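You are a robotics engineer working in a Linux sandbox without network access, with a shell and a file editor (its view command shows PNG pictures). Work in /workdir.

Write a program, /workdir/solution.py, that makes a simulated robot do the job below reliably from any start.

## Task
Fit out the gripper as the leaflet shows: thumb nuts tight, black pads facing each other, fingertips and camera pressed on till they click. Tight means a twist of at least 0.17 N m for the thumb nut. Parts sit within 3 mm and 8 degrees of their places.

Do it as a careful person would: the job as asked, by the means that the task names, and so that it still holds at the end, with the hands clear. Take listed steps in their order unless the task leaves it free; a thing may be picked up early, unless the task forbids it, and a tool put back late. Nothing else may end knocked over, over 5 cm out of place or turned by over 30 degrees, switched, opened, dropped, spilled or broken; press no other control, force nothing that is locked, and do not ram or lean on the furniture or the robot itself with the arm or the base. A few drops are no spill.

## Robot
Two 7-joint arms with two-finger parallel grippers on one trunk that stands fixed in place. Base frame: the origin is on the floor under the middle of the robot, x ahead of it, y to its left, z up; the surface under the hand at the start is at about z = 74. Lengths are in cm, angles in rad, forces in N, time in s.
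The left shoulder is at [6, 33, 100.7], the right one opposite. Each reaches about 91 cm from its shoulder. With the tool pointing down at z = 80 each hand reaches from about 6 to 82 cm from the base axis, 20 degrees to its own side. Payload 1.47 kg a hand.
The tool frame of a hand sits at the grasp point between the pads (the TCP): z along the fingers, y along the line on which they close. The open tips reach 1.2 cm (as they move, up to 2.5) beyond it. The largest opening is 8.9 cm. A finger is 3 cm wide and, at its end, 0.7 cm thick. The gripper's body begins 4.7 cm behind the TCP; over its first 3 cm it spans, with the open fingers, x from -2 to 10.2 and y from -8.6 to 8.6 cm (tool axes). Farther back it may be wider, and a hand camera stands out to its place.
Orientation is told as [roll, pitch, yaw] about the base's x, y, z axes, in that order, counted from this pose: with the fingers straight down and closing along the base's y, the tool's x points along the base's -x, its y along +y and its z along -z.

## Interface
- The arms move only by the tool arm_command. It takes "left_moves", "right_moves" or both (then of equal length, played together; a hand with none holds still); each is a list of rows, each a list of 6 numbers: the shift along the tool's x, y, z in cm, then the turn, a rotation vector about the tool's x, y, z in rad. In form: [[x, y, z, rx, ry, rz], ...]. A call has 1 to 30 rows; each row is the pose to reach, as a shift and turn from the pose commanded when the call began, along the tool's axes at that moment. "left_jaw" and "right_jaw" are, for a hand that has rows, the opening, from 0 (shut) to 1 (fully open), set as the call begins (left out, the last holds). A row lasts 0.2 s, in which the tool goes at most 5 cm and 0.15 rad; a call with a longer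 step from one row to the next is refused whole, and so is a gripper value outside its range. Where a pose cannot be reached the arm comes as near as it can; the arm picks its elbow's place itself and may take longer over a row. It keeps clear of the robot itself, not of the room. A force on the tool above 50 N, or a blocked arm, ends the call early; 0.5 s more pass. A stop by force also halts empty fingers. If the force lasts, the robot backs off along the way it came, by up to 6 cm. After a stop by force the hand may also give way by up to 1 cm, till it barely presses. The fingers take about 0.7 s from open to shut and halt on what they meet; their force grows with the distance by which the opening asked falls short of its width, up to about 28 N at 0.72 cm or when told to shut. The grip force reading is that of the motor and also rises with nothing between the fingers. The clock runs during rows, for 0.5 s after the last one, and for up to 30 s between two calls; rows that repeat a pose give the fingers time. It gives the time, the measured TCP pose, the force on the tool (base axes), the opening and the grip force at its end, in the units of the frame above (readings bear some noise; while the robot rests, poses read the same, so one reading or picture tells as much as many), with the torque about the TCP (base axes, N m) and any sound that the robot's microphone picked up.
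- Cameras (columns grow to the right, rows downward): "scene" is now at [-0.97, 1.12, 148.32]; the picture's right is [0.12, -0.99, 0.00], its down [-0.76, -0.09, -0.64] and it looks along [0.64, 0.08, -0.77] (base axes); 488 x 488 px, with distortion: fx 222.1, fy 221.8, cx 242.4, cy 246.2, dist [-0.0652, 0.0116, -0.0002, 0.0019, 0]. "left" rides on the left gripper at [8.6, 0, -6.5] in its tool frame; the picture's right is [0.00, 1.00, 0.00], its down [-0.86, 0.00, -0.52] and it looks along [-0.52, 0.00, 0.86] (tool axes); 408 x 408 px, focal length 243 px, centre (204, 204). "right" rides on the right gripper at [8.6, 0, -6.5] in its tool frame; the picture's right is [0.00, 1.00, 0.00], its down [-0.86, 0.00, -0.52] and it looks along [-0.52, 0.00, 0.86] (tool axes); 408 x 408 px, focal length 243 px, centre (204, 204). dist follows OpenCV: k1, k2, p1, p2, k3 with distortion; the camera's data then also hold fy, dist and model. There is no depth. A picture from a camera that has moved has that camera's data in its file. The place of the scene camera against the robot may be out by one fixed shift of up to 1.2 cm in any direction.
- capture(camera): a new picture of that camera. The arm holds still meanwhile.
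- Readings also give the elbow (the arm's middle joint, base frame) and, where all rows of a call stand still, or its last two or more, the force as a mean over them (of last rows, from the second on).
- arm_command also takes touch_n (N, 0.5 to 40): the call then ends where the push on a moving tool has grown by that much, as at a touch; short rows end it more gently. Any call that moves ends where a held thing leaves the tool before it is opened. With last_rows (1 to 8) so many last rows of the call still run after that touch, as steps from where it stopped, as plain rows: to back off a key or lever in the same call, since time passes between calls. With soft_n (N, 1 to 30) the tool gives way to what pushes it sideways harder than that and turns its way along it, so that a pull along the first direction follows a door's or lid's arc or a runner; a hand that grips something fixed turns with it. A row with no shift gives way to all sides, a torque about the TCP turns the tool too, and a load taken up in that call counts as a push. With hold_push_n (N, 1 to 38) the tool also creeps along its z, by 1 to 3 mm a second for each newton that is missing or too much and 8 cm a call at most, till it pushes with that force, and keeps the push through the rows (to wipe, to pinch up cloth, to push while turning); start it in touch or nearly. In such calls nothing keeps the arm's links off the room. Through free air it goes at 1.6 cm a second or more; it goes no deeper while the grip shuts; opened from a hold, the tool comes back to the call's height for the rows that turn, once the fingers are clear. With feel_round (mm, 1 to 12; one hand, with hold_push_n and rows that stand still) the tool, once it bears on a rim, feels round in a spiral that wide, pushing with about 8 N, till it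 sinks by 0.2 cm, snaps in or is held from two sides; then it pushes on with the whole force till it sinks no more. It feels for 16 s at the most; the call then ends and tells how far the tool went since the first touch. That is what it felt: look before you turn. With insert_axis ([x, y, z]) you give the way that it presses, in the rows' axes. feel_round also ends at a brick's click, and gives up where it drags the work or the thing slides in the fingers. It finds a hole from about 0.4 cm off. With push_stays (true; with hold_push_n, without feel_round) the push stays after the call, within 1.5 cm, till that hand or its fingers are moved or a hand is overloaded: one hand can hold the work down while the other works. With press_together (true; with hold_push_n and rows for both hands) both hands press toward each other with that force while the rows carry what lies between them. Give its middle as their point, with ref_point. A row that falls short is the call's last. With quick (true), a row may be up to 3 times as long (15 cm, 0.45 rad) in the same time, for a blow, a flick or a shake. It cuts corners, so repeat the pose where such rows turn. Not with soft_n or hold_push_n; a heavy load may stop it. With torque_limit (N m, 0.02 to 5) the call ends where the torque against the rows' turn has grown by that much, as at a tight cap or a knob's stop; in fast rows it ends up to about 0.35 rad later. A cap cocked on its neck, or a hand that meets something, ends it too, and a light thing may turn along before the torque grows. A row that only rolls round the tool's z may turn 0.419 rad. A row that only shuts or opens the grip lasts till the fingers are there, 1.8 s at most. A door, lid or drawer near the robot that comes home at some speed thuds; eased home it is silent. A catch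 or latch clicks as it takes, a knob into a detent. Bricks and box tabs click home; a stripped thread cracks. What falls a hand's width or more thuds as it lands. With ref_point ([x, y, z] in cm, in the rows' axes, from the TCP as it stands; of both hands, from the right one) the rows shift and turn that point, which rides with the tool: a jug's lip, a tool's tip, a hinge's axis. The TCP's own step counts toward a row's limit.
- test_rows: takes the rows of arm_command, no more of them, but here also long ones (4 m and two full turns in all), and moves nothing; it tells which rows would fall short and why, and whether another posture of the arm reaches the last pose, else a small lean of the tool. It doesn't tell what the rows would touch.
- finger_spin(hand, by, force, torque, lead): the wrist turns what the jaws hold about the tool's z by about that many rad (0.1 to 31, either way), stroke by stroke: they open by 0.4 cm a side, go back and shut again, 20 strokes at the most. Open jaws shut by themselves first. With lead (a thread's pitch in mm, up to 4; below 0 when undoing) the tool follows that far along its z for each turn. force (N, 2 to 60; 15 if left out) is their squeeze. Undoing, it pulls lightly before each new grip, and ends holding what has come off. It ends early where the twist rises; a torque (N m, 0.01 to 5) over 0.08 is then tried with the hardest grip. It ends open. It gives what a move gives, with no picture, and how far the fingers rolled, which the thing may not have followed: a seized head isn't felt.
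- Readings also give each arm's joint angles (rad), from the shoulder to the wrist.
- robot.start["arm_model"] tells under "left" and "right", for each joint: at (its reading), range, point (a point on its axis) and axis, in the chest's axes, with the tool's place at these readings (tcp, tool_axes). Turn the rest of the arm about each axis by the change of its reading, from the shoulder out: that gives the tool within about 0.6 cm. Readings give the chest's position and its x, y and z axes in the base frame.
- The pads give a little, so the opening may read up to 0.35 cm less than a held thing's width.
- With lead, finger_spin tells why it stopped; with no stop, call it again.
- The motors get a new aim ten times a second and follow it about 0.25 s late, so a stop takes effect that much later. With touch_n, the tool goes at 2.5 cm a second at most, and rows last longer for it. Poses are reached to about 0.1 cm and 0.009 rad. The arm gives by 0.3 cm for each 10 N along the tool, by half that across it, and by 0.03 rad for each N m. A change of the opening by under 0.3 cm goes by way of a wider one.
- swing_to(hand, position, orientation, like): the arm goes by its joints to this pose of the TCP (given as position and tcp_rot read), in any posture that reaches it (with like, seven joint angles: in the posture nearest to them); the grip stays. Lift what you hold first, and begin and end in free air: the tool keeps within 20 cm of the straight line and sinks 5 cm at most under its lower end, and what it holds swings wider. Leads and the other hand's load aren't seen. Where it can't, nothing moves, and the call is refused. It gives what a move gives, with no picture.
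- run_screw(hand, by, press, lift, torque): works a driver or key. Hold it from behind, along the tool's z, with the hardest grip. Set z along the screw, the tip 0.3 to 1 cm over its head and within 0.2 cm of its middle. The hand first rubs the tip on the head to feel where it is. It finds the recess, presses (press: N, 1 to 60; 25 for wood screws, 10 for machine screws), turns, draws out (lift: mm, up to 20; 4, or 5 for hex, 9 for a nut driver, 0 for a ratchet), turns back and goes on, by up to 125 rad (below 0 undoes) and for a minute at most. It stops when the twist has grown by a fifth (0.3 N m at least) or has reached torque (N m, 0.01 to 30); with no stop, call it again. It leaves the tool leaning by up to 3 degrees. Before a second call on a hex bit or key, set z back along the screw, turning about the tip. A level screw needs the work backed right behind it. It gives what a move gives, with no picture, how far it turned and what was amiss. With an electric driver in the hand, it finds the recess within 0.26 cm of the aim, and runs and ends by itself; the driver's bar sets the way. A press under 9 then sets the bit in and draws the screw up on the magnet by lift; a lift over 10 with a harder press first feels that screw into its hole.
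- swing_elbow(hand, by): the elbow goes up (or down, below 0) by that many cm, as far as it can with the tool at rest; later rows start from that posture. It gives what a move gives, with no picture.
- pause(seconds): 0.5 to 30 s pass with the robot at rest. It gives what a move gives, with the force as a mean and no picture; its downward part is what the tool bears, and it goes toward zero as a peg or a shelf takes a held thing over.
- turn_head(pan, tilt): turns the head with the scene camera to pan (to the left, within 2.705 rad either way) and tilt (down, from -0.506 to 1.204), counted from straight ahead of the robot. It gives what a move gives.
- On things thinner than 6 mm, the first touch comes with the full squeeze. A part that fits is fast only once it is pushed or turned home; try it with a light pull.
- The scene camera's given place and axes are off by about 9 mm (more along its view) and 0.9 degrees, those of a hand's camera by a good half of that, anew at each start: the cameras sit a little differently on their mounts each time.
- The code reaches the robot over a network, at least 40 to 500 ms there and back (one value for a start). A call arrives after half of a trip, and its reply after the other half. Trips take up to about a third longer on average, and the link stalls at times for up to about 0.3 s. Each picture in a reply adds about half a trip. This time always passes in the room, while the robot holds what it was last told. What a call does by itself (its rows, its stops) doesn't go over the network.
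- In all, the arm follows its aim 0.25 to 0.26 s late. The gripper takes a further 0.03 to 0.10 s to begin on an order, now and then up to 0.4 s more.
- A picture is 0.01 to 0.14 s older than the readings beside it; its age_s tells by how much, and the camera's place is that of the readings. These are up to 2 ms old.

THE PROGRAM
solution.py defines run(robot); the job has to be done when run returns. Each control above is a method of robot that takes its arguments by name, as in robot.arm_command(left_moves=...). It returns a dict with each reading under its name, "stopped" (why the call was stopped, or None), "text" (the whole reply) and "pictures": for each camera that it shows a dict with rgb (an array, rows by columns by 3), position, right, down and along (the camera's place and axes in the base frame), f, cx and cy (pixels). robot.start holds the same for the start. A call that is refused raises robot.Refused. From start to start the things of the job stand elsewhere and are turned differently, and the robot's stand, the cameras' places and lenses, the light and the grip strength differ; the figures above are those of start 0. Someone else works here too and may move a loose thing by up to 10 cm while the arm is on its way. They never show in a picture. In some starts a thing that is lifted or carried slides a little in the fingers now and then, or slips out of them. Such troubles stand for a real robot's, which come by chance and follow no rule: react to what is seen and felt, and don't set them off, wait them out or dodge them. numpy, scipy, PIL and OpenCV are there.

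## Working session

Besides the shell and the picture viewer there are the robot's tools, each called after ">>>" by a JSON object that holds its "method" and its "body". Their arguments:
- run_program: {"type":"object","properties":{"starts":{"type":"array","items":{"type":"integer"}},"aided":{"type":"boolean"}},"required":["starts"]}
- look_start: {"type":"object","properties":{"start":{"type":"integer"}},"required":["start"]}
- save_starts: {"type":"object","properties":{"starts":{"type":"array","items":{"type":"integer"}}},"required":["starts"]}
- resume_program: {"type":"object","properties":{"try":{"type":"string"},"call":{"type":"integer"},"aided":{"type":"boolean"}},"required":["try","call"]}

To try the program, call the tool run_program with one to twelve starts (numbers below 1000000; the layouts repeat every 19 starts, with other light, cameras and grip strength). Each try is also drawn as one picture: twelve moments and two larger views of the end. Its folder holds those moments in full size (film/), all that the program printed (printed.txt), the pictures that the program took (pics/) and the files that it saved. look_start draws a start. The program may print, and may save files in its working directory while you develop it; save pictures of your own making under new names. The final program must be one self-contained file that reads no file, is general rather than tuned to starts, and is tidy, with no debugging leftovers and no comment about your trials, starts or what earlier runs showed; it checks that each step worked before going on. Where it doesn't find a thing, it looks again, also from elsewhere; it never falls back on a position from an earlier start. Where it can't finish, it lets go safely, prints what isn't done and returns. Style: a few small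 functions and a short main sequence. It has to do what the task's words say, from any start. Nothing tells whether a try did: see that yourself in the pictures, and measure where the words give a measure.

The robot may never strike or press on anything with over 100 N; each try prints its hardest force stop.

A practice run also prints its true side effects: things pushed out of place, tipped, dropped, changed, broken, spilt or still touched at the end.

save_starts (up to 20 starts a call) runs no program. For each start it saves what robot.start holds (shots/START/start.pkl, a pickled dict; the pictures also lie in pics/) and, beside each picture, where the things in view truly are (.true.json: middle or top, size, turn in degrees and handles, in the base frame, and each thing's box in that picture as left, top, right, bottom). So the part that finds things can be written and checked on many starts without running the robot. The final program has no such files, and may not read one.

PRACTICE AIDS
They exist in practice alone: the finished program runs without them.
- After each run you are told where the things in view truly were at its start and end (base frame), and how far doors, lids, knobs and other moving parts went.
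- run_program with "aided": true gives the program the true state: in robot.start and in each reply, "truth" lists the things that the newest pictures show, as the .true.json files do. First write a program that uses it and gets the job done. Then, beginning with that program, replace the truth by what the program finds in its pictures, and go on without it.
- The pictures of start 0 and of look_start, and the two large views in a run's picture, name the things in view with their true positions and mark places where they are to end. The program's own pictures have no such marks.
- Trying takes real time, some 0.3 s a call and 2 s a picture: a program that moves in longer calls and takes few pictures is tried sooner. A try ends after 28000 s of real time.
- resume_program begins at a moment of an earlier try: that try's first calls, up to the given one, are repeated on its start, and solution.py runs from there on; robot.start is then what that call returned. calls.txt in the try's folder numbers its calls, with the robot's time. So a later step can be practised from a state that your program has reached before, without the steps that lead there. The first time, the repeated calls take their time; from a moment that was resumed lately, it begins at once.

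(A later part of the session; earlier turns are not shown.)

View /workdir/tmp/a.png

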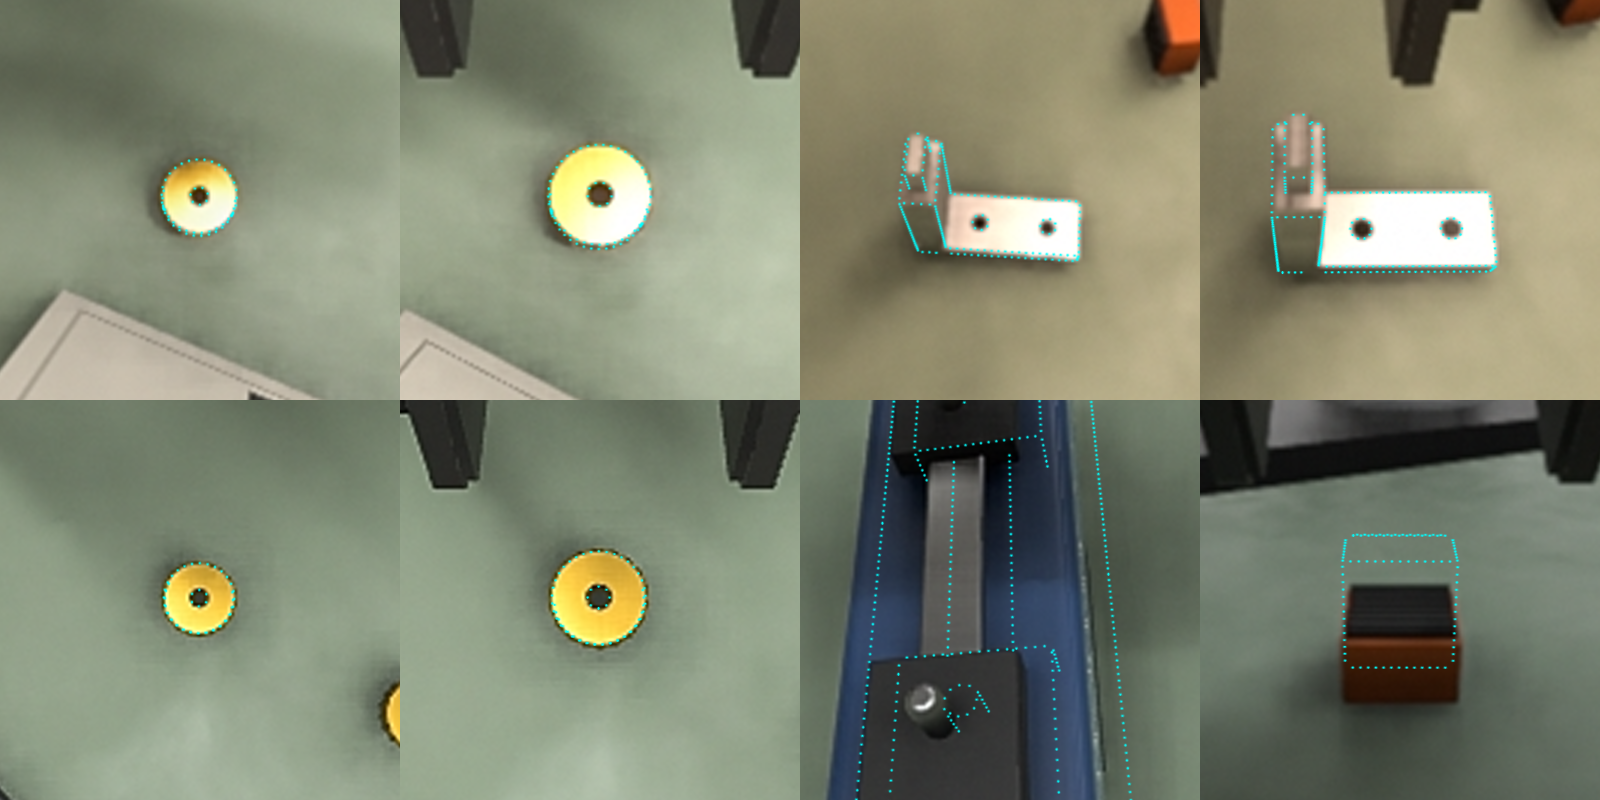

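```bash
cd /workdir; f(){ echo "== $1"; awk -v a=$2 -v b=$3 '$1>=a && $1<=b' runs/024_start$1/log.txt | grep -v "refit\| seat #\|== state\|support" | sed 's/array//g; s/  */ /g; s/ (left hand)//; s/ (right hand)//' | cut -c1-190; }; f 61 140 260; f 61 346 424; f 65 105 137; f 63 660 690; f 60 280 345
```

```text
== 61
 154 308 hold #25 q 0.9 0.9 moved [-0.08 -0.03 0.05] [-0.007 -0.006 0.002] w 5.62
 157 310 hold #26 q 0.85 0.85 moved [-0.01 -0. 0.01] [-0.005 -0.007 -0.001] w 5.62
 159 313 arm_co: row 6: touch; F [0.8, -0.6, -1.9] Tz 0.09 w 5.62
 163 317 hold #27 q 0.32 0.89 moved [-0.11 0.01 0.07] [-0.016 -0.156 0.001] w 5.62
 166 321 hold #28 q 0.82 0.82 moved [-0. -0.01 0.02] [-0.004 -0.011 -0.002] w 5.62
 169 323 hold #29 q 0.84 0.84 moved [-0.02 -0.01 0.04] [-0. -0.016 -0.002] w 5.62
 171 326 arm_co: row 4: touch; F [-1.0, 1.0, 1.1] Tz -0.01 w 5.62
 172 330 arm_co: the left tool went since the first touch: [-0.1, 0.05, -0.55] | row 2: it sank and bears again, or is held from two sides; F [0.1, 0.4, 1.4] Tz 0.03 w 5.62
 177 335 hold #30 q 0.28 0.7 moved [-0.09 0.01 0.03] [-0.014 -0.137 -0.001] w 5.62
 180 338 hold #31 q 0.68 0.68 moved [-0.01 -0. 0.02] [-0.003 -0.015 -0.002] w 5.62
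 182 341 arm_co: row 5: touch; F [0.4, 0.5, 1.1] Tz -0.08 w 5.62
 183 352 arm_co: the left tool went since the first touch: [-0.04, 0.05, -0.14] | row 2: it sank and bears again, or is held from two sides; F [0.2, 0.7, -0.8] Tz -0.07 w 5.62
 184 354 PRINT Trying again: the camera plate does not go on
 189 363 TRUTH camera plate [40.1, 32.1, 78.1] yaw -4.0 tilt 10 off 0.4
 189 363 hold #32 q 0.87 0.87 moved [-0.1 0.02 0.11] [-0.003 -0.166 0.007] w 5.62
 191 366 arm_co: row 5: touch; F [-0.8, 0.1, 0.2] Tz -0.02 w 5.62
 191 366 let go F [-0.8 0.1 0.2] w 5.62
 196 373 TRUTH camera plate [39.9, 32.1, 74.8] yaw -3.0 tilt 0 off 1.0
 197 374 pick camera plate cost 4.3 left w5.6+1.8 turn 0 from [39.9 32.1 74.9] G[-1.5 0. 2.4] pick -93/0 place 180/0
 213 396 hold #37 q 0.88 0.88 moved [ 0.05 -0.03 -0.03] [-0.006 -0.002 0.002] w 5.57
 216 399 hold #38 q 0.87 0.87 moved [-0.01 -0. 0. ] [-0.004 -0.01 0. ] w 5.57
 218 402 arm_co: row 5: touch; F [0.9, 0.3, 1.5] Tz 0.03 w 5.57
 222 406 hold #39 q 0.27 0.88 moved [-0.12 0. 0.14] [-0.011 -0.161 -0. ] w 5.57
 225 408 hold #40 q 0.84 0.84 moved [ 0.01 0.01 -0.01] [-0.005 -0.007 -0.001] w 5.57
 227 411 arm_co: row 4: touch; F [-0.1, 0.2, 1.4] Tz 0.02 w 5.57
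 228 414 arm_co: the left tool went since the first touch: [-0.08, 0.06, -0.53] | row 2: it sank and bears again, or is held from two sides; F [0.0, -0.6, 0.7] Tz -0.01 w 5.57
 232 418 hold #41 q 0.3 0.73 moved [-0.12 -0. 0.11] [ 0.01 -0.149 0.002] w 5.57
 235 421 hold #42 q 0.68 0.68 moved [-0. -0. 0.01] [-0.004 -0.004 -0.001] w 5.57
 237 424 arm_co: row 4: touch; F [-0.5, 0.9, 0.5] Tz 0.01 w 5.57
 238 430 arm_co: the left tool went since the first touch: [-0.04, 0.01, -0.52] | row 2: it sank and bears again, or is held from two sides; F [1.4, 0.3, 0.9] Tz 0.04 w 5.57
 239 432 PRINT Trying again: the camera plate does not go on
 245 441 hold #43 q 0.86 0.86 moved [-0.12 -0. 0.14] [ 0.002 -0.147 -0. ] w 5.57
 247 444 arm_co: row 5: touch; F [-0.9, 1.1, 0.4] Tz -0.03 w 5.57
 247 444 let go F [-0.9 1.1 0.4] w 5.57
 253 452 pick camera plate cost 4.8 left w5.6+1.8 turn 0 from [39.9 32. 74.8] G[-1.5 0. 2.4] pick 77/0 place 180/0
== 61
 346 606 arm_co: row 2: touch; F [-0.4, -0.7, -2.1] Tz 0.02 w 5.61
 346 606 PRINT Trying again: the camera plate does not go on
 347 607 arm_co: row 4: touch; F [0.0, -0.2, -3.6] Tz -0.03 w 5.61
 352 616 hold #65 q 0.47 0.87 moved [-0.09 -0.01 0.54] [-0.001 -0.182 -0.002] w 5.61
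 354 620 arm_co: row 7: touch; F [-0.6, 0.5, 0.6] Tz 0.01 w 5.61
 354 620 let go F [-0.6 0.5 0.6] w 5.61
 360 628 pick camera plate cost 4.9 left w5.6+1.8 turn 0 from [40. 31.9 74.9] G[-3. 0. 2.4] pick -77/0 place 180/0
 375 654 arm_co: row 1: the held thing left the tool; F [0.0, -0.4, 0.3] Tz 0.02 w 3.55
 376 654 TRUTH camera plate [63.9, 11.5, 79.8] yaw -90.0 tilt 8 off 2.3
 376 654 PRINT Trying again: the camera plate slipped out of the fingers
 391 680 find camera plate 3 1.25 ('#70', ([63.4, 7. , 73.9]), ([2.41, 0.18, 0.21]))
 392 682 PRINT shift camera plate
 392 682 PRINT Trying again: the camera plate cannot be gripped where it seems to lie
 411 718 find camera plate 3 1.17 ('#71', ([63.9, 11.5, 79.9]), ([-0.05, 0.11, -0.01]))
 412 720 pick camera plate cost 1.9 left w5.6+1.8 turn 0 from [63.9 11.5 79.9] G[-3.7 0. 1.2] pick 180/7 place 180/0
 423 737 arm_co: row 1: the held thing left the tool; F [0.5, -0.5, -0.6] Tz 0.01 w 3.56
 423 737 PRINT Trying again: the left hand was stopped on its way
 423 737 PRINT Trying again: the camera plate slipped out of the fingers
== 65
 106 185 seated [71.851 1.511 78.024] [ 0. -0. 0.]
 107 187 pick gripper body cost 9.6 left w5.0+1.8 turn 0 from [76.6 22. 78.2] G[0. 0.6 5.2] pick -108/30 place 90/30
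 123 214 arm_co: row 11: the held thing left the tool; F [-0.4, 1.3, 0.3] Tz 0.02 w 2.99
 123 214 PRINT Trying again: the left hand was stopped on its way
 123 214 PRINT Trying again: the gripper body slipped out of the fingers
 129 224 TRUTH gripper body [69.3, 21.5, 76.7] yaw 70.0 tilt 88 off 99.0
 136 239 find gripper body 3 1.15 ('#26', ([69.4, 21.5, 76.6]), ([-0.27, -1.55, -0.27]))
 137 242 PRINT shift gripper body
 137 242 PRINT Trying again: the gripper body cannot be gripped where it seems to lie
== 63
 666 1387 hold #106 q 0.47 0.84 moved [ 1.21 0. -1.04] [-0.003 0.417 0.002] w 2.61
 669 1391 TRUTH fingertip [66.8, 5.7, 93.7] yaw -91.0 tilt 24 off 1.1
 669 1391 hold #108 q 0.33 0.85 moved [-0.39 -0. 0.75] [ 0.002 0.314 -0. ] w 2.61
 670 1393 arm_co: left hand out of reach, approached as far as the arm can: row 1 (row 1: the arm is stretched; short by 0.6 cm and 0.105 rad) F [0.1, 0.4, 0.7] Tz 0.0 w 2.61
 672 1394 hold #110 q 0.84 0.84 moved [-0.01 -0. 0. ] [-0. -0. 0.] w 2.61
 673 1396 arm_co: left hand out of reach, approached as far as the arm can: row 1 (row 1: the arm is stretched; short by 0.6 cm and 0.105 rad) F [-0.3, -0.7, -0.4] Tz 0.03 w 2.61
 675 1398 hold #112 q 0.84 0.84 moved [-0. -0. 0.] [ 0.001 0. -0.001] w 2.61
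 676 1400 arm_co: left hand out of reach, approached as far as the arm can: row 1 (row 1: the arm is stretched; short by 0.5 cm and 0.105 rad) F [-0.7, -1.3, -0.1] Tz -0.02 w 2.61
 678 1405 PRINT Trying again: the left hand has no free way
 683 1416 hold #114 q 0.87 0.87 moved [ 0.01 0. -0. ] [-0.001 -0.002 0.001] w 2.61
 685 1420 arm_co: row 6: touch; F [-0.4, -0.9, 0.0] Tz -0.03 w 2.61
 685 1420 let go F [-0.4 -0.9 0. ] w 2.61
 690 1427 TRUTH fingertip [37.0, 17.4, 74.9] yaw 155.0 tilt 90 off 1.4
 690 1427 PRINT Trying again: the fingertip is not where it was
== 60
 280 580 seated [66.919 2.154 85.381] [-0. -0. 1.581]
 281 583 pick thumb nut cost 2.9 left w2.4+1.8 turn 0.8 from [57.7 -8. 74.7] G[-0. 0. 3.2] pick 134/0 place 136/0
 302 630 swing_: stopped: the held thing left the tool; F [0.8, 0.2, 1.2] Tz 0.01 w 3.0
 307 637 TRUTH thumb nut [61.0, 22.5, 75.2] yaw 103.0 tilt 90 off 17.7
 307 637 TRUTH plate rest [58.9, 24.3, 74.7] yaw -86.0 tilt 0 off 0.7
 307 637 PRINT Trying again: the thumb nut slipped out of the fingers
 322 669 find thumb nut 3 1.21 ('#68', ([61. , 22.5, 75.2]), ([ 0.18, -1.56, 0.18]))
 323 672 pick thumb nut cost 7.1 left w2.4+1.8 turn 1.2 from [78. 12.5 74.7] G[1.1 0. 3. ] pick 138/10 place 151/10
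 334 701 let go F [-0.3 -0.2 -0.3] w 0.45
 337 707 PRINT Trying again: the thumb nut did not come between the fingers
 342 718 TRUTH thumb nut [77.7, 18.2, 74.7] yaw -34.0 tilt 0 off 17.2
```

```bash
cd /workdir; ls; ls dev src runs | head -150; wc -l src/*.py dev/*.py; free -m
```

```text
dev
pics
runs
shots
solution.py
src
start0
tmp
dev:
aid.py
base.py
build.py
crop.py
ds.py
e1.py
e2.py
e3.py
e4.py
e5.py
e6.py
e7.py
e8.py
e9.py
ev.py
ev2.py
f1.py
f2.py
f3.py
f4.py
f5.py
f6.py
full.py
fv.py
geo.py
hand0.py
jl.py
lf.py
lib.py
mont.py
mot.py
off.py
par.sh
res.py
shape.py
t1.py
t10.py
t11.py
t12.py
t13.py
t14.py
t15.py
t16.py
t17.py
t2.py
t3.py
t4.py
t5.py
t6.py
t7.py
t8.py
t9.py
top.py
tri.py

runs:
002_start1
003_start16
004_start16
005_start16
006_start16
007_start16
008_start16
009_start16
009_start2
010_start0
010_start16
011_start0
012_start16
013_start16
014_start16
015_start16
016_start16
017_start16
018_start16
019_start16
020_start16
021_start20
021_start21
021_start22
021_start23
021_start24
021_start25
021_start26
021_start27
021_start28
021_start29
022_start30
022_start31
022_start32
022_start33
022_start34
022_start35
022_start36
022_start37
022_start38
023_start16
023_start3
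024_start57
024_start58
024_start59
024_start60
024_start61
024_start62
024_start63
024_start64
024_start65
024_start71

src:
1_geo.py
2_parts.py
3_arm.py
4_vision.py
5_find.py
6_plan.py
7_look.py
8_job.py
   184 src/1_geo.py
   122 src/2_parts.py
   186 src/3_arm.py
   130 src/4_vision.py
   195 src/5_find.py
   176 src/6_plan.py
   167 src/7_look.py
   261 src/8_job.py
   110 dev/aid.py
    30 dev/base.py
    16 dev/build.py
     8 dev/crop.py
     9 dev/ds.py
    23 dev/e1.py
    32 dev/e2.py
    17 dev/e3.py
    15 dev/e4.py
    20 dev/e5.py
    26 dev/e6.py
    33 dev/e7.py
    27 dev/e8.py
    14 dev/e9.py
     8 dev/ev.py
    13 dev/ev2.py
    14 dev/f1.py
    32 dev/f2.py
    45 dev/f3.py
    14 dev/f4.py
    20 dev/f5.py
    12 dev/f6.py
     4 dev/full.py
    22 dev/fv.py
   161 dev/geo.py
    57 dev/hand0.py
     6 dev/jl.py
     6 dev/lf.py
    71 dev/lib.py
    11 dev/mont.py
    34 dev/mot.py
    79 dev/off.py
     9 dev/res.py
    52 dev/shape.py
    17 dev/t1.py
    18 dev/t10.py
     3 dev/t11.py
    42 dev/t12.py
     9 dev/t13.py
    14 dev/t14.py
     6 dev/t15.py
    11 dev/t16.py
     7 dev/t17.py
     6 dev/t2.py
    24 dev/t3.py
     8 dev/t4.py
     8 dev/t5.py
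    21 dev/t6.py
     7 dev/t7.py
    22 dev/t8.py
    10 dev/t9.py
    12 dev/top.py
    22 dev/tri.py
  2738 total
               total        used        free      shared  buff/cache   available
Mem:            3984         345        3551          13         310        3638
Swap:              0           0           0
```

```bash
cd /workdir; cat src/1_geo.py src/2_parts.py src/3_arm.py
```

```text
"""Fits out the gripper on its stand: plate, body, fingers, thumb nuts, fingertips and wrist camera.

Things are found by matching their shapes to the pictures of the hand cameras. Lengths are in cm.
"""
import collections
import contextlib
import copy
import functools
import itertools

import cv2
import numpy as np
from scipy.spatial.transform import Rotation

UP = np.array([0.0, 0.0, 1.0])


class Trouble(Exception):
    """A step did not work, and may be tried again."""


class Stuck(Exception):
    """The job cannot be finished."""


# ---------------------------------------------------------------- geometry

def pose(p=(0, 0, 0), turn=(0, 0, 0)):
    """4x4 pose from a position and a rotation vector."""
    T = np.eye(4)
    T[:3, :3] = cv2.Rodrigues(np.asarray(turn, float))[0]
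    T[:3, 3] = p
    return T


def flat(x, y, z, yaw=0.0):
    return pose((x, y, z), (0, 0, yaw))


def inv(T):
    return np.linalg.inv(T)


def apply(T, points):
    return np.asarray(points) @ np.swapaxes(T[..., :3, :3], -1, -2) + (T[:3, 3] if T.ndim == 2 else T[:, None, :3, 3])


def raised(T, height):
    return pose(UP * height) @ T


def nudged(T, step):
    """The pose shifted and turned about its own origin, along the base's axes."""
    return pose(T[:3, 3] + step[:3], step[3:]) @ pose(-T[:3, 3]) @ T


def turn_of(T):
    return Rotation.from_matrix(T[:3, :3]).as_rotvec()


def yaw_of(T):
    return np.arctan2(T[1, 0], T[0, 0])


def apart(A, B):
    """Distance and angle between two poses."""
    return np.linalg.norm(A[:3, 3] - B[:3, 3]), np.linalg.norm(turn_of(A @ inv(B)))


def wrap(angle):
    return (angle + np.pi) % (2 * np.pi) - np.pi


def unit(v):
    return v / (np.linalg.norm(v, axis=-1, keepdims=True) + 1e-12)


def grid(*axes):
    return np.stack(np.meshgrid(*axes, indexing="ij"), -1).reshape(-1, len(axes))


def spaced(lo, hi, gap):
    return np.linspace(lo, hi, int(np.ceil((hi - lo) / gap)) + 1)


class Box:
    def __init__(self, x, y, z, paint=None, bevel=0.0):
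        self.lo, self.hi = np.array([x, y, z], float).T
        self.paint, self.bevel = paint, bevel

    def distance(self, P):
        q = np.maximum(self.lo - P, P - self.hi)
        return np.linalg.norm(np.maximum(q, 0), axis=-1) + np.minimum(q.max(-1), 0)

    def hides(self, P, eye, shrink):
        ray = eye - P + 1e-9
        a, b = (self.lo + shrink - P) / ray, (self.hi - shrink - P) / ray
        near, far = np.minimum(a, b).max(-1), np.maximum(a, b).min(-1)
        return (near < far) & (far > 0) & (near < 1) & (self.hi - self.lo > 2 * shrink).all()

    def skin(self, gap):
        P = grid(*[spaced(a, b, gap) for a, b in zip(self.lo, self.hi)])
        return P[self.distance(P) > -1e-6]

    def edges(self, eye, gap):
        r = self.bevel
        for k in range(3):
            i, j = (k + 1) % 3, (k + 2) % 3
            n = int((self.hi[k] - self.lo[k] - 2 * r) / gap + 0.37)
            for si, sj in itertools.product((-1, 1), repeat=2):
                corner = np.zeros(3)
                corner[i] = self.hi[i] if si > 0 else self.lo[i]
                corner[j] = self.hi[j] if sj > 0 else self.lo[j]
                facing = int(si * (eye[i] - corner[i]) > 0) + int(sj * (eye[j] - corner[j]) > 0)
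                if n < 1 or facing == 0 or (facing == 2 and r > 0.15):
                    continue
                out, side = np.zeros((2, 3))
                out[[i, j]] = si, sj
                side[[i, j]] = (si, sj) if facing == 2 else (corner[j] - eye[j], eye[i] - corner[i])
                P = np.tile(corner + r * (unit(side) * np.sign(side @ out) - out), (n, 1))
                P[:, k] = self.lo[k] + r + (np.arange(n) + 0.5) / n * (self.hi[k] - self.lo[k] - 2 * r)
                yield P, np.tile(np.eye(3)[k], (n, 1))


class Rod:
    """Upright cylinder; with no height it is a ring on a face."""

    def __init__(self, x, y, r, z, paint=None, bevel=0.0):
        self.lo, self.hi = np.array([x - r, y - r, z[0]], float), np.array([x + r, y + r, z[1]], float)
        self.xy, self.r, self.paint, self.bevel = np.array([x, y], float), r, paint, bevel

    def distance(self, P):
        q = np.stack([np.linalg.norm(P[..., :2] - self.xy, axis=-1) - self.r,
                      np.maximum(self.lo[2] - P[..., 2], P[..., 2] - self.hi[2])], -1)
        return np.linalg.norm(np.maximum(q, 0), axis=-1) + np.minimum(q.max(-1), 0)

    def hides(self, P, eye, shrink):
        ray = eye - P + 1e-9
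        a, b = (self.lo[2] + shrink - P[:, 2]) / ray[:, 2], (self.hi[2] - shrink - P[:, 2]) / ray[:, 2]
        near, far = np.maximum(np.minimum(a, b), 0), np.minimum(np.maximum(a, b), 1)
        off = P[:, :2] - self.xy
        t = np.clip(-(off * ray[:, :2]).sum(1) / (ray[:, :2] ** 2).sum(1), near, far)
        miss = np.linalg.norm(off + t[:, None] * ray[:, :2], axis=1)
        return (near < far) & (miss < self.r - shrink) & (self.hi[2] - self.lo[2] > 2 * shrink)

    def skin(self, gap):
        r, a, z = grid(spaced(0, self.r, gap)[1:], spaced(0, 2 * np.pi, min(1.6, gap / self.r))[1:],
                       spaced(self.lo[2], self.hi[2], gap)).T
        P = np.c_[self.xy[0] + r * np.cos(a), self.xy[1] + r * np.sin(a), z]
        return P[self.distance(P) > -1e-6]

    def edges(self, eye, gap):
        n = max(6, int(2 * np.pi * self.r / gap))
        a = np.arange(n) * 2 * np.pi / n
        out = np.c_[np.cos(a), np.sin(a), np.zeros(n)]
        along = np.c_[-np.sin(a), np.cos(a), np.zeros(n)]
        height = self.hi[2] - self.lo[2]
        for z, up in [(self.hi[2], 1), (self.lo[2], -1)][:2 if height else 1]:
            P = np.r_[self.xy, z] + self.r * out
            if self.bevel:
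                both = out + UP * up
                side = unit(np.cross(along, eye - P))
                side *= np.sign((side * both).sum(1))[:, None]
                crease = (((eye - P) * out).sum(1) > 0) & (up * (eye[2] - z) > 0)
                side[crease] = unit(both[crease])
                P += self.bevel * (side - both)
            yield P, along
        n = int((height - 2 * self.bevel) / gap + 0.37)
        away = eye[:2] - self.xy
        if n > 0 and np.linalg.norm(away) > self.r:
            for sign in (-1, 1):
                a = np.arctan2(away[1], away[0]) + sign * np.arccos(self.r / np.linalg.norm(away))
                P = np.tile(np.r_[self.xy + self.r * np.array([np.cos(a), np.sin(a)]), 0], (n, 1))
                P[:, 2] = self.lo[2] + self.bevel + (np.arange(n) + 0.5) / n * (height - 2 * self.bevel)
                yield P, np.tile(UP, (n, 1))


def hidden(solids, P, eye, margin=None):
    out = np.zeros(len(P), bool)
    for s in solids:
        out |= s.hides(P, eye, 0.02 + 0.45 * s.bevel if margin is None else -margin)
    return out


# ---------------------------------------------------------------- the things of the job

ANY_FACE = np.pi / 2 * np.array([(0, 0, 0), (1, 0, 0), (-1, 0, 0), (0, 1, 0), (0, -1, 0), (2, 0, 0)])


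class Kind:
    """The shape of a thing, standing upright on z = 0, and how it is held and fitted.

    grips: (middle, axis along which the jaws close, width, cost); symmetry: equal looks per full turn;
    engage: how far it sinks over its pins; rests: the turns in which it can lie, the usual one first.
    """

    def __init__(self, name, solids, marks=(), grips=(), symmetry=1, engage=0.0, rests=ANY_FACE):
        self.name, self.solids, self.marks, self.grips, self.engage = name, solids, list(marks), grips, engage
        self.twins = np.array([flat(0, 0, 0, 2 * np.pi * k / symmetry) for k in range(symmetry)])
        lo, hi = np.min([s.lo for s in solids], 0), np.max([s.hi for s in solids], 0)
        self.bounds = Box(*zip(lo, hi))
        self.middle, self.radius = (lo + hi) / 2, np.linalg.norm(hi - lo) / 2
        self.skin = np.vstack([s.skin(max(0.7, self.radius / 8)) for s in solids])
        self.rests = [self.resting(turn) for turn in rests]

    def resting(self, turn):
        """The thing turned like this, with its middle over the origin and its lowest point at z = 0."""
        T = pose(turn=turn)
        return pose(-np.r_[apply(T, self.middle)[:2], apply(T, self.skin)[:, 2].min()]) @ T

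    def face_down(self, T):
        """Which of its rests the thing is nearest to in this pose."""
        return int(np.argmax([rest[2, :3] @ T[2, :3] for rest in self.rests]))

    def turned(self, poses, T):
        """The angles between these poses and T, leaving out turns that change nothing."""
        traces = np.einsum("...ij,kij->...k", poses[..., :3, :3], (T @ self.twins)[:, :3, :3])
        return np.arccos(np.clip((traces.max(-1) - 1) / 2, -1, 1))

    def distance(self, P):
        return np.min([s.distance(P) for s in self.solids], 0)

    def spots(self):
        """Points spread evenly over the painted faces, the faces' normals and their paints."""
        P = np.random.default_rng(0).uniform(self.bounds.lo - 0.1, self.bounds.hi + 0.1, (200000, 3))
        P = P[np.abs(self.distance(P) - 0.05) < 0.05]
        paints = np.array([s.paint or "" for s in self.solids])[np.argmin([s.distance(P) for s in self.solids], 0)]
        P, paints = P[paints != ""][:400], paints[paints != ""][:400]
        normals = unit(np.stack([self.distance(P + d) - self.distance(P - d) for d in 0.001 * np.eye(3)], 1))
        return P - 0.07 * normals, normals, paints

    def outline(self, eye, gap):
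        """Points on the edges that can be seen from the eye, and the edges' directions."""
        points, tangents = [np.zeros((0, 3))], [np.zeros((0, 3))]
        for s in self.solids + self.marks:
            found = list(s.edges(eye, gap)) if s.paint or s in self.marks else []
            if found:
                P, D = np.vstack([f[0] for f in found]), np.vstack([f[1] for f in found])
                free = np.ones(len(P), bool)
                for other in self.solids:
                    if other is not s and other.paint == s.paint and s not in self.marks:
                        free &= other.distance(P) > 0.03 + s.bevel
                points.append(P[free])
                tangents.append(D[free])
        P, D = np.vstack(points), np.vstack(tangents)
        keep = ~hidden(self.solids, P, eye)
        return P[keep], D[keep]


class Thing:
    def __init__(self, kind, T, fixed=False):
        self.kind, self.T, self.fixed, self.shifted = kind, T, fixed, False

    @property
    def middle(self):
        return apply(self.T, self.kind.middle)


def both_sides(make):
    return [solid for s in (-1, 1) for solid in make(s)]


STAND = Kind("stand",
             [Box((-9.49, 4.98), (-8.99, 8.99), (0, 0.92), "slate"), Rod(0, 0, 3.6, (0.9, 1.58), "steel"),
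              Rod(0, 0, 2.4, (1.58, 3)), Rod(0, 0, 3.16, (3, 4), "steel", 0.1),
              Rod(-6.6, 0, 0.9, (0.9, 4), "steel", 0.1)]
             + both_sides(lambda s: [Rod(0, 1.7 * s, 0.39, (3.7, 6.1), "steel", 0.2)]))
LEAFLET = Kind("leaflet", [Box((0, 0.1), (-21, 21), (0, 30.3), "paper"), Box((0.1, 0.4), (-21, 21), (0, 30.3)),
                           Box((0.3, 7), (-20.5, 20.5), (6, 30)), Box((7, 16), (-20.5, 20.5), (10, 20))],
               rests=[(0, 0.524, 0)])
WALL = Kind("wall", [Box((-150, 150), (-20, 0), (-80, 120))])
REST = Kind("plate rest",
            [Box((-2.9, 2.9), (-0.8, 0.8), (0, 0.6), "wood")]
            + both_sides(lambda s: [Box(sorted((2.9 * s, 4.1 * s)), (-4, 4), (0, 1.4), "wood")]), symmetry=2)
PLATE = Kind("camera plate",
             [Box((-8.8, 2.8), (-2.8, 2.8), (0, 0.69), "red"),
              Box((-7.17, -6.03), (-0.57, 0.57), (0.4, 1.62), "steel", 0.09)],
             marks=both_sides(lambda s: [Rod(0, 1.7 * s, 0.42, (0.69, 0.69))]),
             grips=[((x, 0, 0.5), 1, 5.6, cost) for x, cost in ((-1.5, 0), (0, 0.3), (-3, 0.5), (-5, 2), (-7, 4))],
             engage=2.1)
BODY = Kind("gripper body",
            [Box((-2.47, 2.47), (-7.97, 7.97), (1.75, 5.7), "blue", 0.42), Box((-2.3, 2.3), (-3, 3), (0, 1.75)),
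             Box((-0.62, 0.62), (-3, 3), (5, 6.2), "steel")]
            + both_sides(lambda s: [Box((-1.4, 1.4), sorted((2.41 * s, 7.5 * s)), (5.3, 6.7), "black", 0.06),
                                    Rod(0, 3.7 * s, 0.3, (6.3, 7.7), "steel", 0.15),
                                    Rod(0, 6.3 * s, 0.29, (6.3, 8.33), "steel", 0.15)]),
            grips=[((0, 0, 4.2), 0, 5.0, 0)], symmetry=2, engage=1.4)
FINGER = Kind("gripper finger",
              [Box((-3.11, 2.2), (-1.1, 1.1), (0, 0.79), "steel", 0.03),
               Box((1.93, 3.08), (-1.1, 1.1), (0, 5.87), "steel", 0.03),
               Box((2.22, 2.78), (-0.7, 0.7), (5.6, 7.31), "steel", 0.07)],
              marks=[Rod(x, 0, 0.305, (0.79, 0.79)) for x in (0.7, -1.9)],
              grips=[((2.5, 0, 4.6), 0, 1.2, 0), ((2.5, 0, 3.0), 1, 2.2, 3), ((2.5, 0, 4.6), 1, 2.2, 4)], engage=1.6)
NUT = Kind("thumb nut", [Rod(0, 0, 1.2, (0.45, 1.41), "brass", 0.08), Rod(0, 0, 0.75, (0, 0.45))],
           marks=[Rod(0, 0, 0.28, (1.41, 1.41))], grips=[((0, 0, 0.95), 1, 2.4, 0)], symmetry=24, engage=0.8)
TIP = Kind("fingertip",
           [Box((-0.81, 0.81), (-1.29, 1.29), (0, 2.81), "orange", 0.09),
            Box((0.6, 1.08), (-1.19, 1.19), (0.37, 2.72), "black", 0.07)],
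           grips=[((0, 0, 1.8), 1, 2.6, 0), ((0.15, 0, 1.8), 0, 1.9, 0.5)], engage=1.4)
CAMERA = Kind("wrist camera",
              [Box((-1.5, 1.5), (-2.2, 2.2), (0, 2.85), "shell", 0.28),
               Box((-1.13, 1.13), (-1.93, 1.93), (2.7, 2.86), "black")],
              grips=[((0, 0, 1.7), 1, 4.4, 0), ((0, 0, 1.7), 0, 3.0, 0)], symmetry=2, engage=0.9)


# ---------------------------------------------------------------- the arm and its hand

DOWN = np.diag([-1.0, 1.0, -1.0, 1.0])
OPEN = 8.89
UPPER_ARM, FOREARM, FOREARM_BEND = 29.77, 35.12, 0.2226
WRIST_OFFSET, WRIST_LENGTH, ROLL_LIMIT = 7.6, 24.7, 2.8
MOUNT = np.array([[0, -0.8567, -0.5158, 8.6], [1, 0, 0, 0], [0, -0.5158, 0.8567, -6.5], [0, 0, 0, 1]])
PALM = [Box((-2.2, 2.4), (-5.1, 5.1), (-9, -4.7)), Box((-3.6, 3.6), (-5, 5), (-15.5, -9)),
        Box((-5.8, -3), (-1.8, 1.8), (-12.3, -8.2)), Box((7.6, 11.3), (-1.5, 1.5), (-10.2, -6.4)),
        Box((3, 8), (-0.7, 0.7), (-13, -8.7)), Rod(0, 0, 5.4, (-19, -15.5)), Rod(0, 0, 4, (-30, -19))]
PALM_SKIN = np.vstack([s.skin(gap) for s, gap in zip(PALM, (1.3, 1.9, 1.3, 1.3, 1.7, 2.7, 4))])


def finger_end(width):
    """How far the fingers reach beyond the TCP at this opening."""
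    return 5.5 * np.sqrt(1 - ((width / 2 - 0.9) / 5.5) ** 2) - 2.99


def jaw_solids(width):
    end, w = finger_end(width), width / 2
    steps = [(0.85, 0, 2), (1.3, 2, 4), (2.6, 4, 5), (3.6, 5, 8)]
    return both_sides(lambda s: [Box((-1.6, 1.6), sorted((s * w, s * (w + t))), (end - b, end - a))
                                 for t, a, b in steps]) + [Box((-2, 2.5), (-8.6, 8.6), (-14, -4.7))]


def hand_skin(width):
    """Points on the hand, in the tool frame, and the berth that each of them needs."""
    back = np.array([0, 0.5, 1, 1.5, 2, 2.6, 3.2, 3.9, 4.6, 5.4, 6.2, 7.2])
    thick = np.interp(back, [0, 4, 6.2, 7.2], [0.72, 2.0, 3.3, 5.1])
    P = np.array([(x, s * min(width / 2 + k * t, 8.6), finger_end(width) - d) for d, t in zip(back, thick)
                  for x in np.linspace(-1.55, 1.55, 6 if d < 2 else 4) for k in (0, 1) for s in (-1, 1)])
    berth = np.r_[0.1 + 0.05 * (finger_end(width) - P[:, 2]), np.interp(-PALM_SKIN[:, 2], [5, 30], [0.7, 2])]
    return np.vstack([P, PALM_SKIN]), berth


def tool_pose(p, spin, lean=(0, 0)):
    """Tool pointing down, spun about the vertical, then leant by a level rotation vector."""
    return pose(p, (*lean, 0)) @ pose(turn=(0, 0, spin)) @ DOWN


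def spin_and_lean(T):
    axis = np.cross(-UP, T[:3, 2])
    lean = unit(axis) * np.arctan2(np.linalg.norm(axis), -T[2, 2])
    return yaw_of(pose(turn=-lean) @ T @ DOWN), lean[:2]


class Hand:
    """One arm: its readings, its kinematics and the calls that move it."""

    def __init__(self, robot, name):
        self.robot, self.name, self.model = robot, name, robot.start["arm_model"][name]
        self.side = 1 if name == "left" else -1
        self.shoulder, self.home = np.array([6, 33 * self.side, 100.7]), (35, 33 * self.side, 102)
        self.mount, self.offsets = MOUNT, []
        self.held = self.hold = self.grip = self.table_tint = None
        self.read(robot.start)
        self.aim = self.at

    def read(self, reply):
        self.reply = reply
        turn = Rotation.from_euler("xyz", reply[self.name + "_tcp_rot"]).as_rotvec()
        self.at = pose(reply[self.name + "_position"], turn) @ DOWN
        self.width = reply[self.name + "_gripper_width"]
        self.force = np.array(reply[self.name + "_force"])
        self.joints = np.array(reply[self.name + "_joint angles"])
        self.roll = self.side * self.joints[6]

    def posture(self, T):
        """For tool poses, with the elbow up: the reach to spare, the last joint's angle, the forearm's ends."""
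        axis = T[..., :3, 2]
        root = T[..., :3, 3] - WRIST_LENGTH * axis - self.shoulder
        fore = unit(root * [1, 1, 0])
        for _ in range(4):
            out = unit(fore - (fore * axis).sum(-1, keepdims=True) * axis)
            wrist = root - WRIST_OFFSET * out
            span = np.linalg.norm(wrist, axis=-1)
            bend = np.arccos(np.clip((span ** 2 + FOREARM ** 2 - UPPER_ARM ** 2) / (2 * span * FOREARM), -1, 1))
            rise = (np.arcsin(wrist[..., 2] / span) - bend + FOREARM_BEND)[..., None]
            fore = unit(wrist * [1, 1, 0]) * np.cos(rise) + np.sin(rise) * UP
        roll = np.arctan2((T[..., :3, 1] * out).sum(-1), (T[..., :3, 0] * out).sum(-1))
        flex = np.abs((fore * axis).sum(-1))
        spare = np.minimum(np.minimum(UPPER_ARM + FOREARM - span, span - 24), 40 * (0.93 - flex))
        wrist = wrist + self.shoulder
        return spare, roll, wrist, wrist - FOREARM * fore + 6.5 * unit(np.cross(fore, UP))

    def strain(self, T):
        """The cost of holding these poses; infinite where the arm cannot."""
        spare, roll = self.posture(T)[:2]
        lean = np.arccos(np.clip(-T[..., 2, 2], -1, 1))
        cost = 4 * lean + 1.5 * np.maximum(4 - spare, 0) + 2 * np.maximum(np.abs(roll) - 2, 0) + 0.2 * np.abs(roll)
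        return np.where((spare > 0.8) & (np.abs(roll) < ROLL_LIMIT) & (lean < 1.3), cost, np.inf)

    def line(self, A, B, step=4.0, turn_step=0.125):
        """Poses from A to B, spinning the way round that the last joint allows."""
        (spin_a, lean_a), (spin_b, lean_b) = spin_and_lean(A), spin_and_lean(B)
        roll = self.posture(B)[1] - (self.roll if A is self.aim else self.posture(A)[1])
        spin = roll + wrap(spin_b - spin_a - roll)
        turn = np.hypot(spin, np.linalg.norm(lean_b - lean_a))
        n = int(max(np.linalg.norm(B[:3, 3] - A[:3, 3]) / step, turn / turn_step)) + 1
        return [tool_pose(A[:3, 3] + t * (B[:3, 3] - A[:3, 3]), spin_a + t * spin, lean_a + t * (lean_b - lean_a))
                for t in np.arange(1, n + 1) / n]

    def send(self, poses, width=None, **options):
        """One call through these poses; tells whether it ran to its end."""
        steps = [inv(self.aim) @ T for T in poses]
        options[self.name + "_moves"] = [np.r_[S[:3, 3], turn_of(S)].tolist() for S in steps]
        if width is not None:
            options[self.name + "_jaw"] = float(np.clip(width / OPEN, 0, 1))
        try:
            self.read(self.robot.arm_command(**options))
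        except self.robot.Refused as refusal:
            raise Trouble(f"a move was refused ({refusal})") from refusal
        whole = not self.reply["stopped"] and "out of reach" not in self.reply["text"]
        off, turned = apart(self.at, poses[-1])
        astray = (off > 0.3 or turned > 0.02) and np.linalg.norm(self.force) < 2.5
        self.aim = poses[-1] if whole and not astray else self.at
        return whole

    def slide(self, T, step=2.0, **options):
        """A short straight move; tells whether it got there."""
        return self.send(self.line(self.aim, T, step)[:30], **options)

    def go(self, T, step, **options):
        """A long straight move that keeps the elbow in its place; tells whether it got there."""
        poses = self.line(self.aim, T, step)
        while poses:
            if self.steady_rows(poses) < min(len(poses), 6):
                self.tuck_elbow()
            n = max(2, self.steady_rows(poses))
            if not self.send(poses[:n], **options):
                return False
            poses = poses[n:]
        return True

    def jacobian(self, joints):
        T, points, axes = np.eye(4), [], []
        for point, axis, turn in zip(self.model["point"], self.model["axis"], joints - self.model["at"]):
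            points.append(apply(T, point))
            axes.append(T[:3, :3] @ axis)
            T = T @ pose(point, np.multiply(axis, turn)) @ inv(pose(point))
        return np.c_[np.cross(axes, apply(T, self.model["tcp"]) - np.array(points)), axes].T

    def swivel(self, joints, T):
        """How far the elbow has swung from its place: straight up, or on the right a little in from the wall."""
        wrist, elbow = (p[:2] - self.shoulder[:2] for p in self.posture(T)[2:])
        inward = np.clip((5 - elbow @ unit(wrist)) / 15, -0.4, 0.7) if self.name == "right" else 0
        return joints[2] - joints[0] + np.arctan2(wrist[1], wrist[0]) - inward

    def steady_rows(self, poses):
        """Through how many of these poses the arm can go before its elbow has wandered too far."""
        joints, last = self.joints, self.aim
        for n, T in enumerate(poses[:25]):
            twist = np.r_[T[:3, 3] - last[:3, 3], turn_of(T @ inv(last))]
            joints, last = joints + np.linalg.pinv(self.jacobian(joints)) @ twist, T
            if abs(self.swivel(joints, T)) > 0.6:
                return n
        return n + 1

    def tuck_elbow(self):
        """Swings the elbow back to its place, a little at a time so that the tool stays where it is."""
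        for _ in range(4):
            joints = self.joints
            for _ in range(25):
                step, swivel = 0.02 * np.linalg.svd(self.jacobian(joints))[2][-1], self.swivel(joints, self.aim)
                after = joints - step * np.sign((self.swivel(joints + step, self.aim) - swivel) * swivel)
                if abs(swivel) < 0.03 or abs(after[6]) > max(2.98, abs(joints[6])):
                    break
                joints = after
            if np.linalg.norm(joints - self.joints) < 0.15:
                return
            angles = Rotation.from_matrix((self.aim @ DOWN)[:3, :3]).as_euler("xyz")
            with contextlib.suppress(self.robot.Refused):
                self.read(self.robot.swing_to(hand=self.name, position=self.aim[:3, 3].tolist(),
                                              orientation=angles.tolist(), like=joints.tolist()))

    def jaws(self, width):
        self.send([self.aim], width)

    def capture(self):
        """Takes a picture at rest."""
        self.send([self.aim])
        view = View(self, self.robot.capture(camera=self.name)["pictures"][self.name])
        self.offsets.append(self.at[:3, 3] - (view.given @ inv(MOUNT))[:3, 3])
        return view
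```

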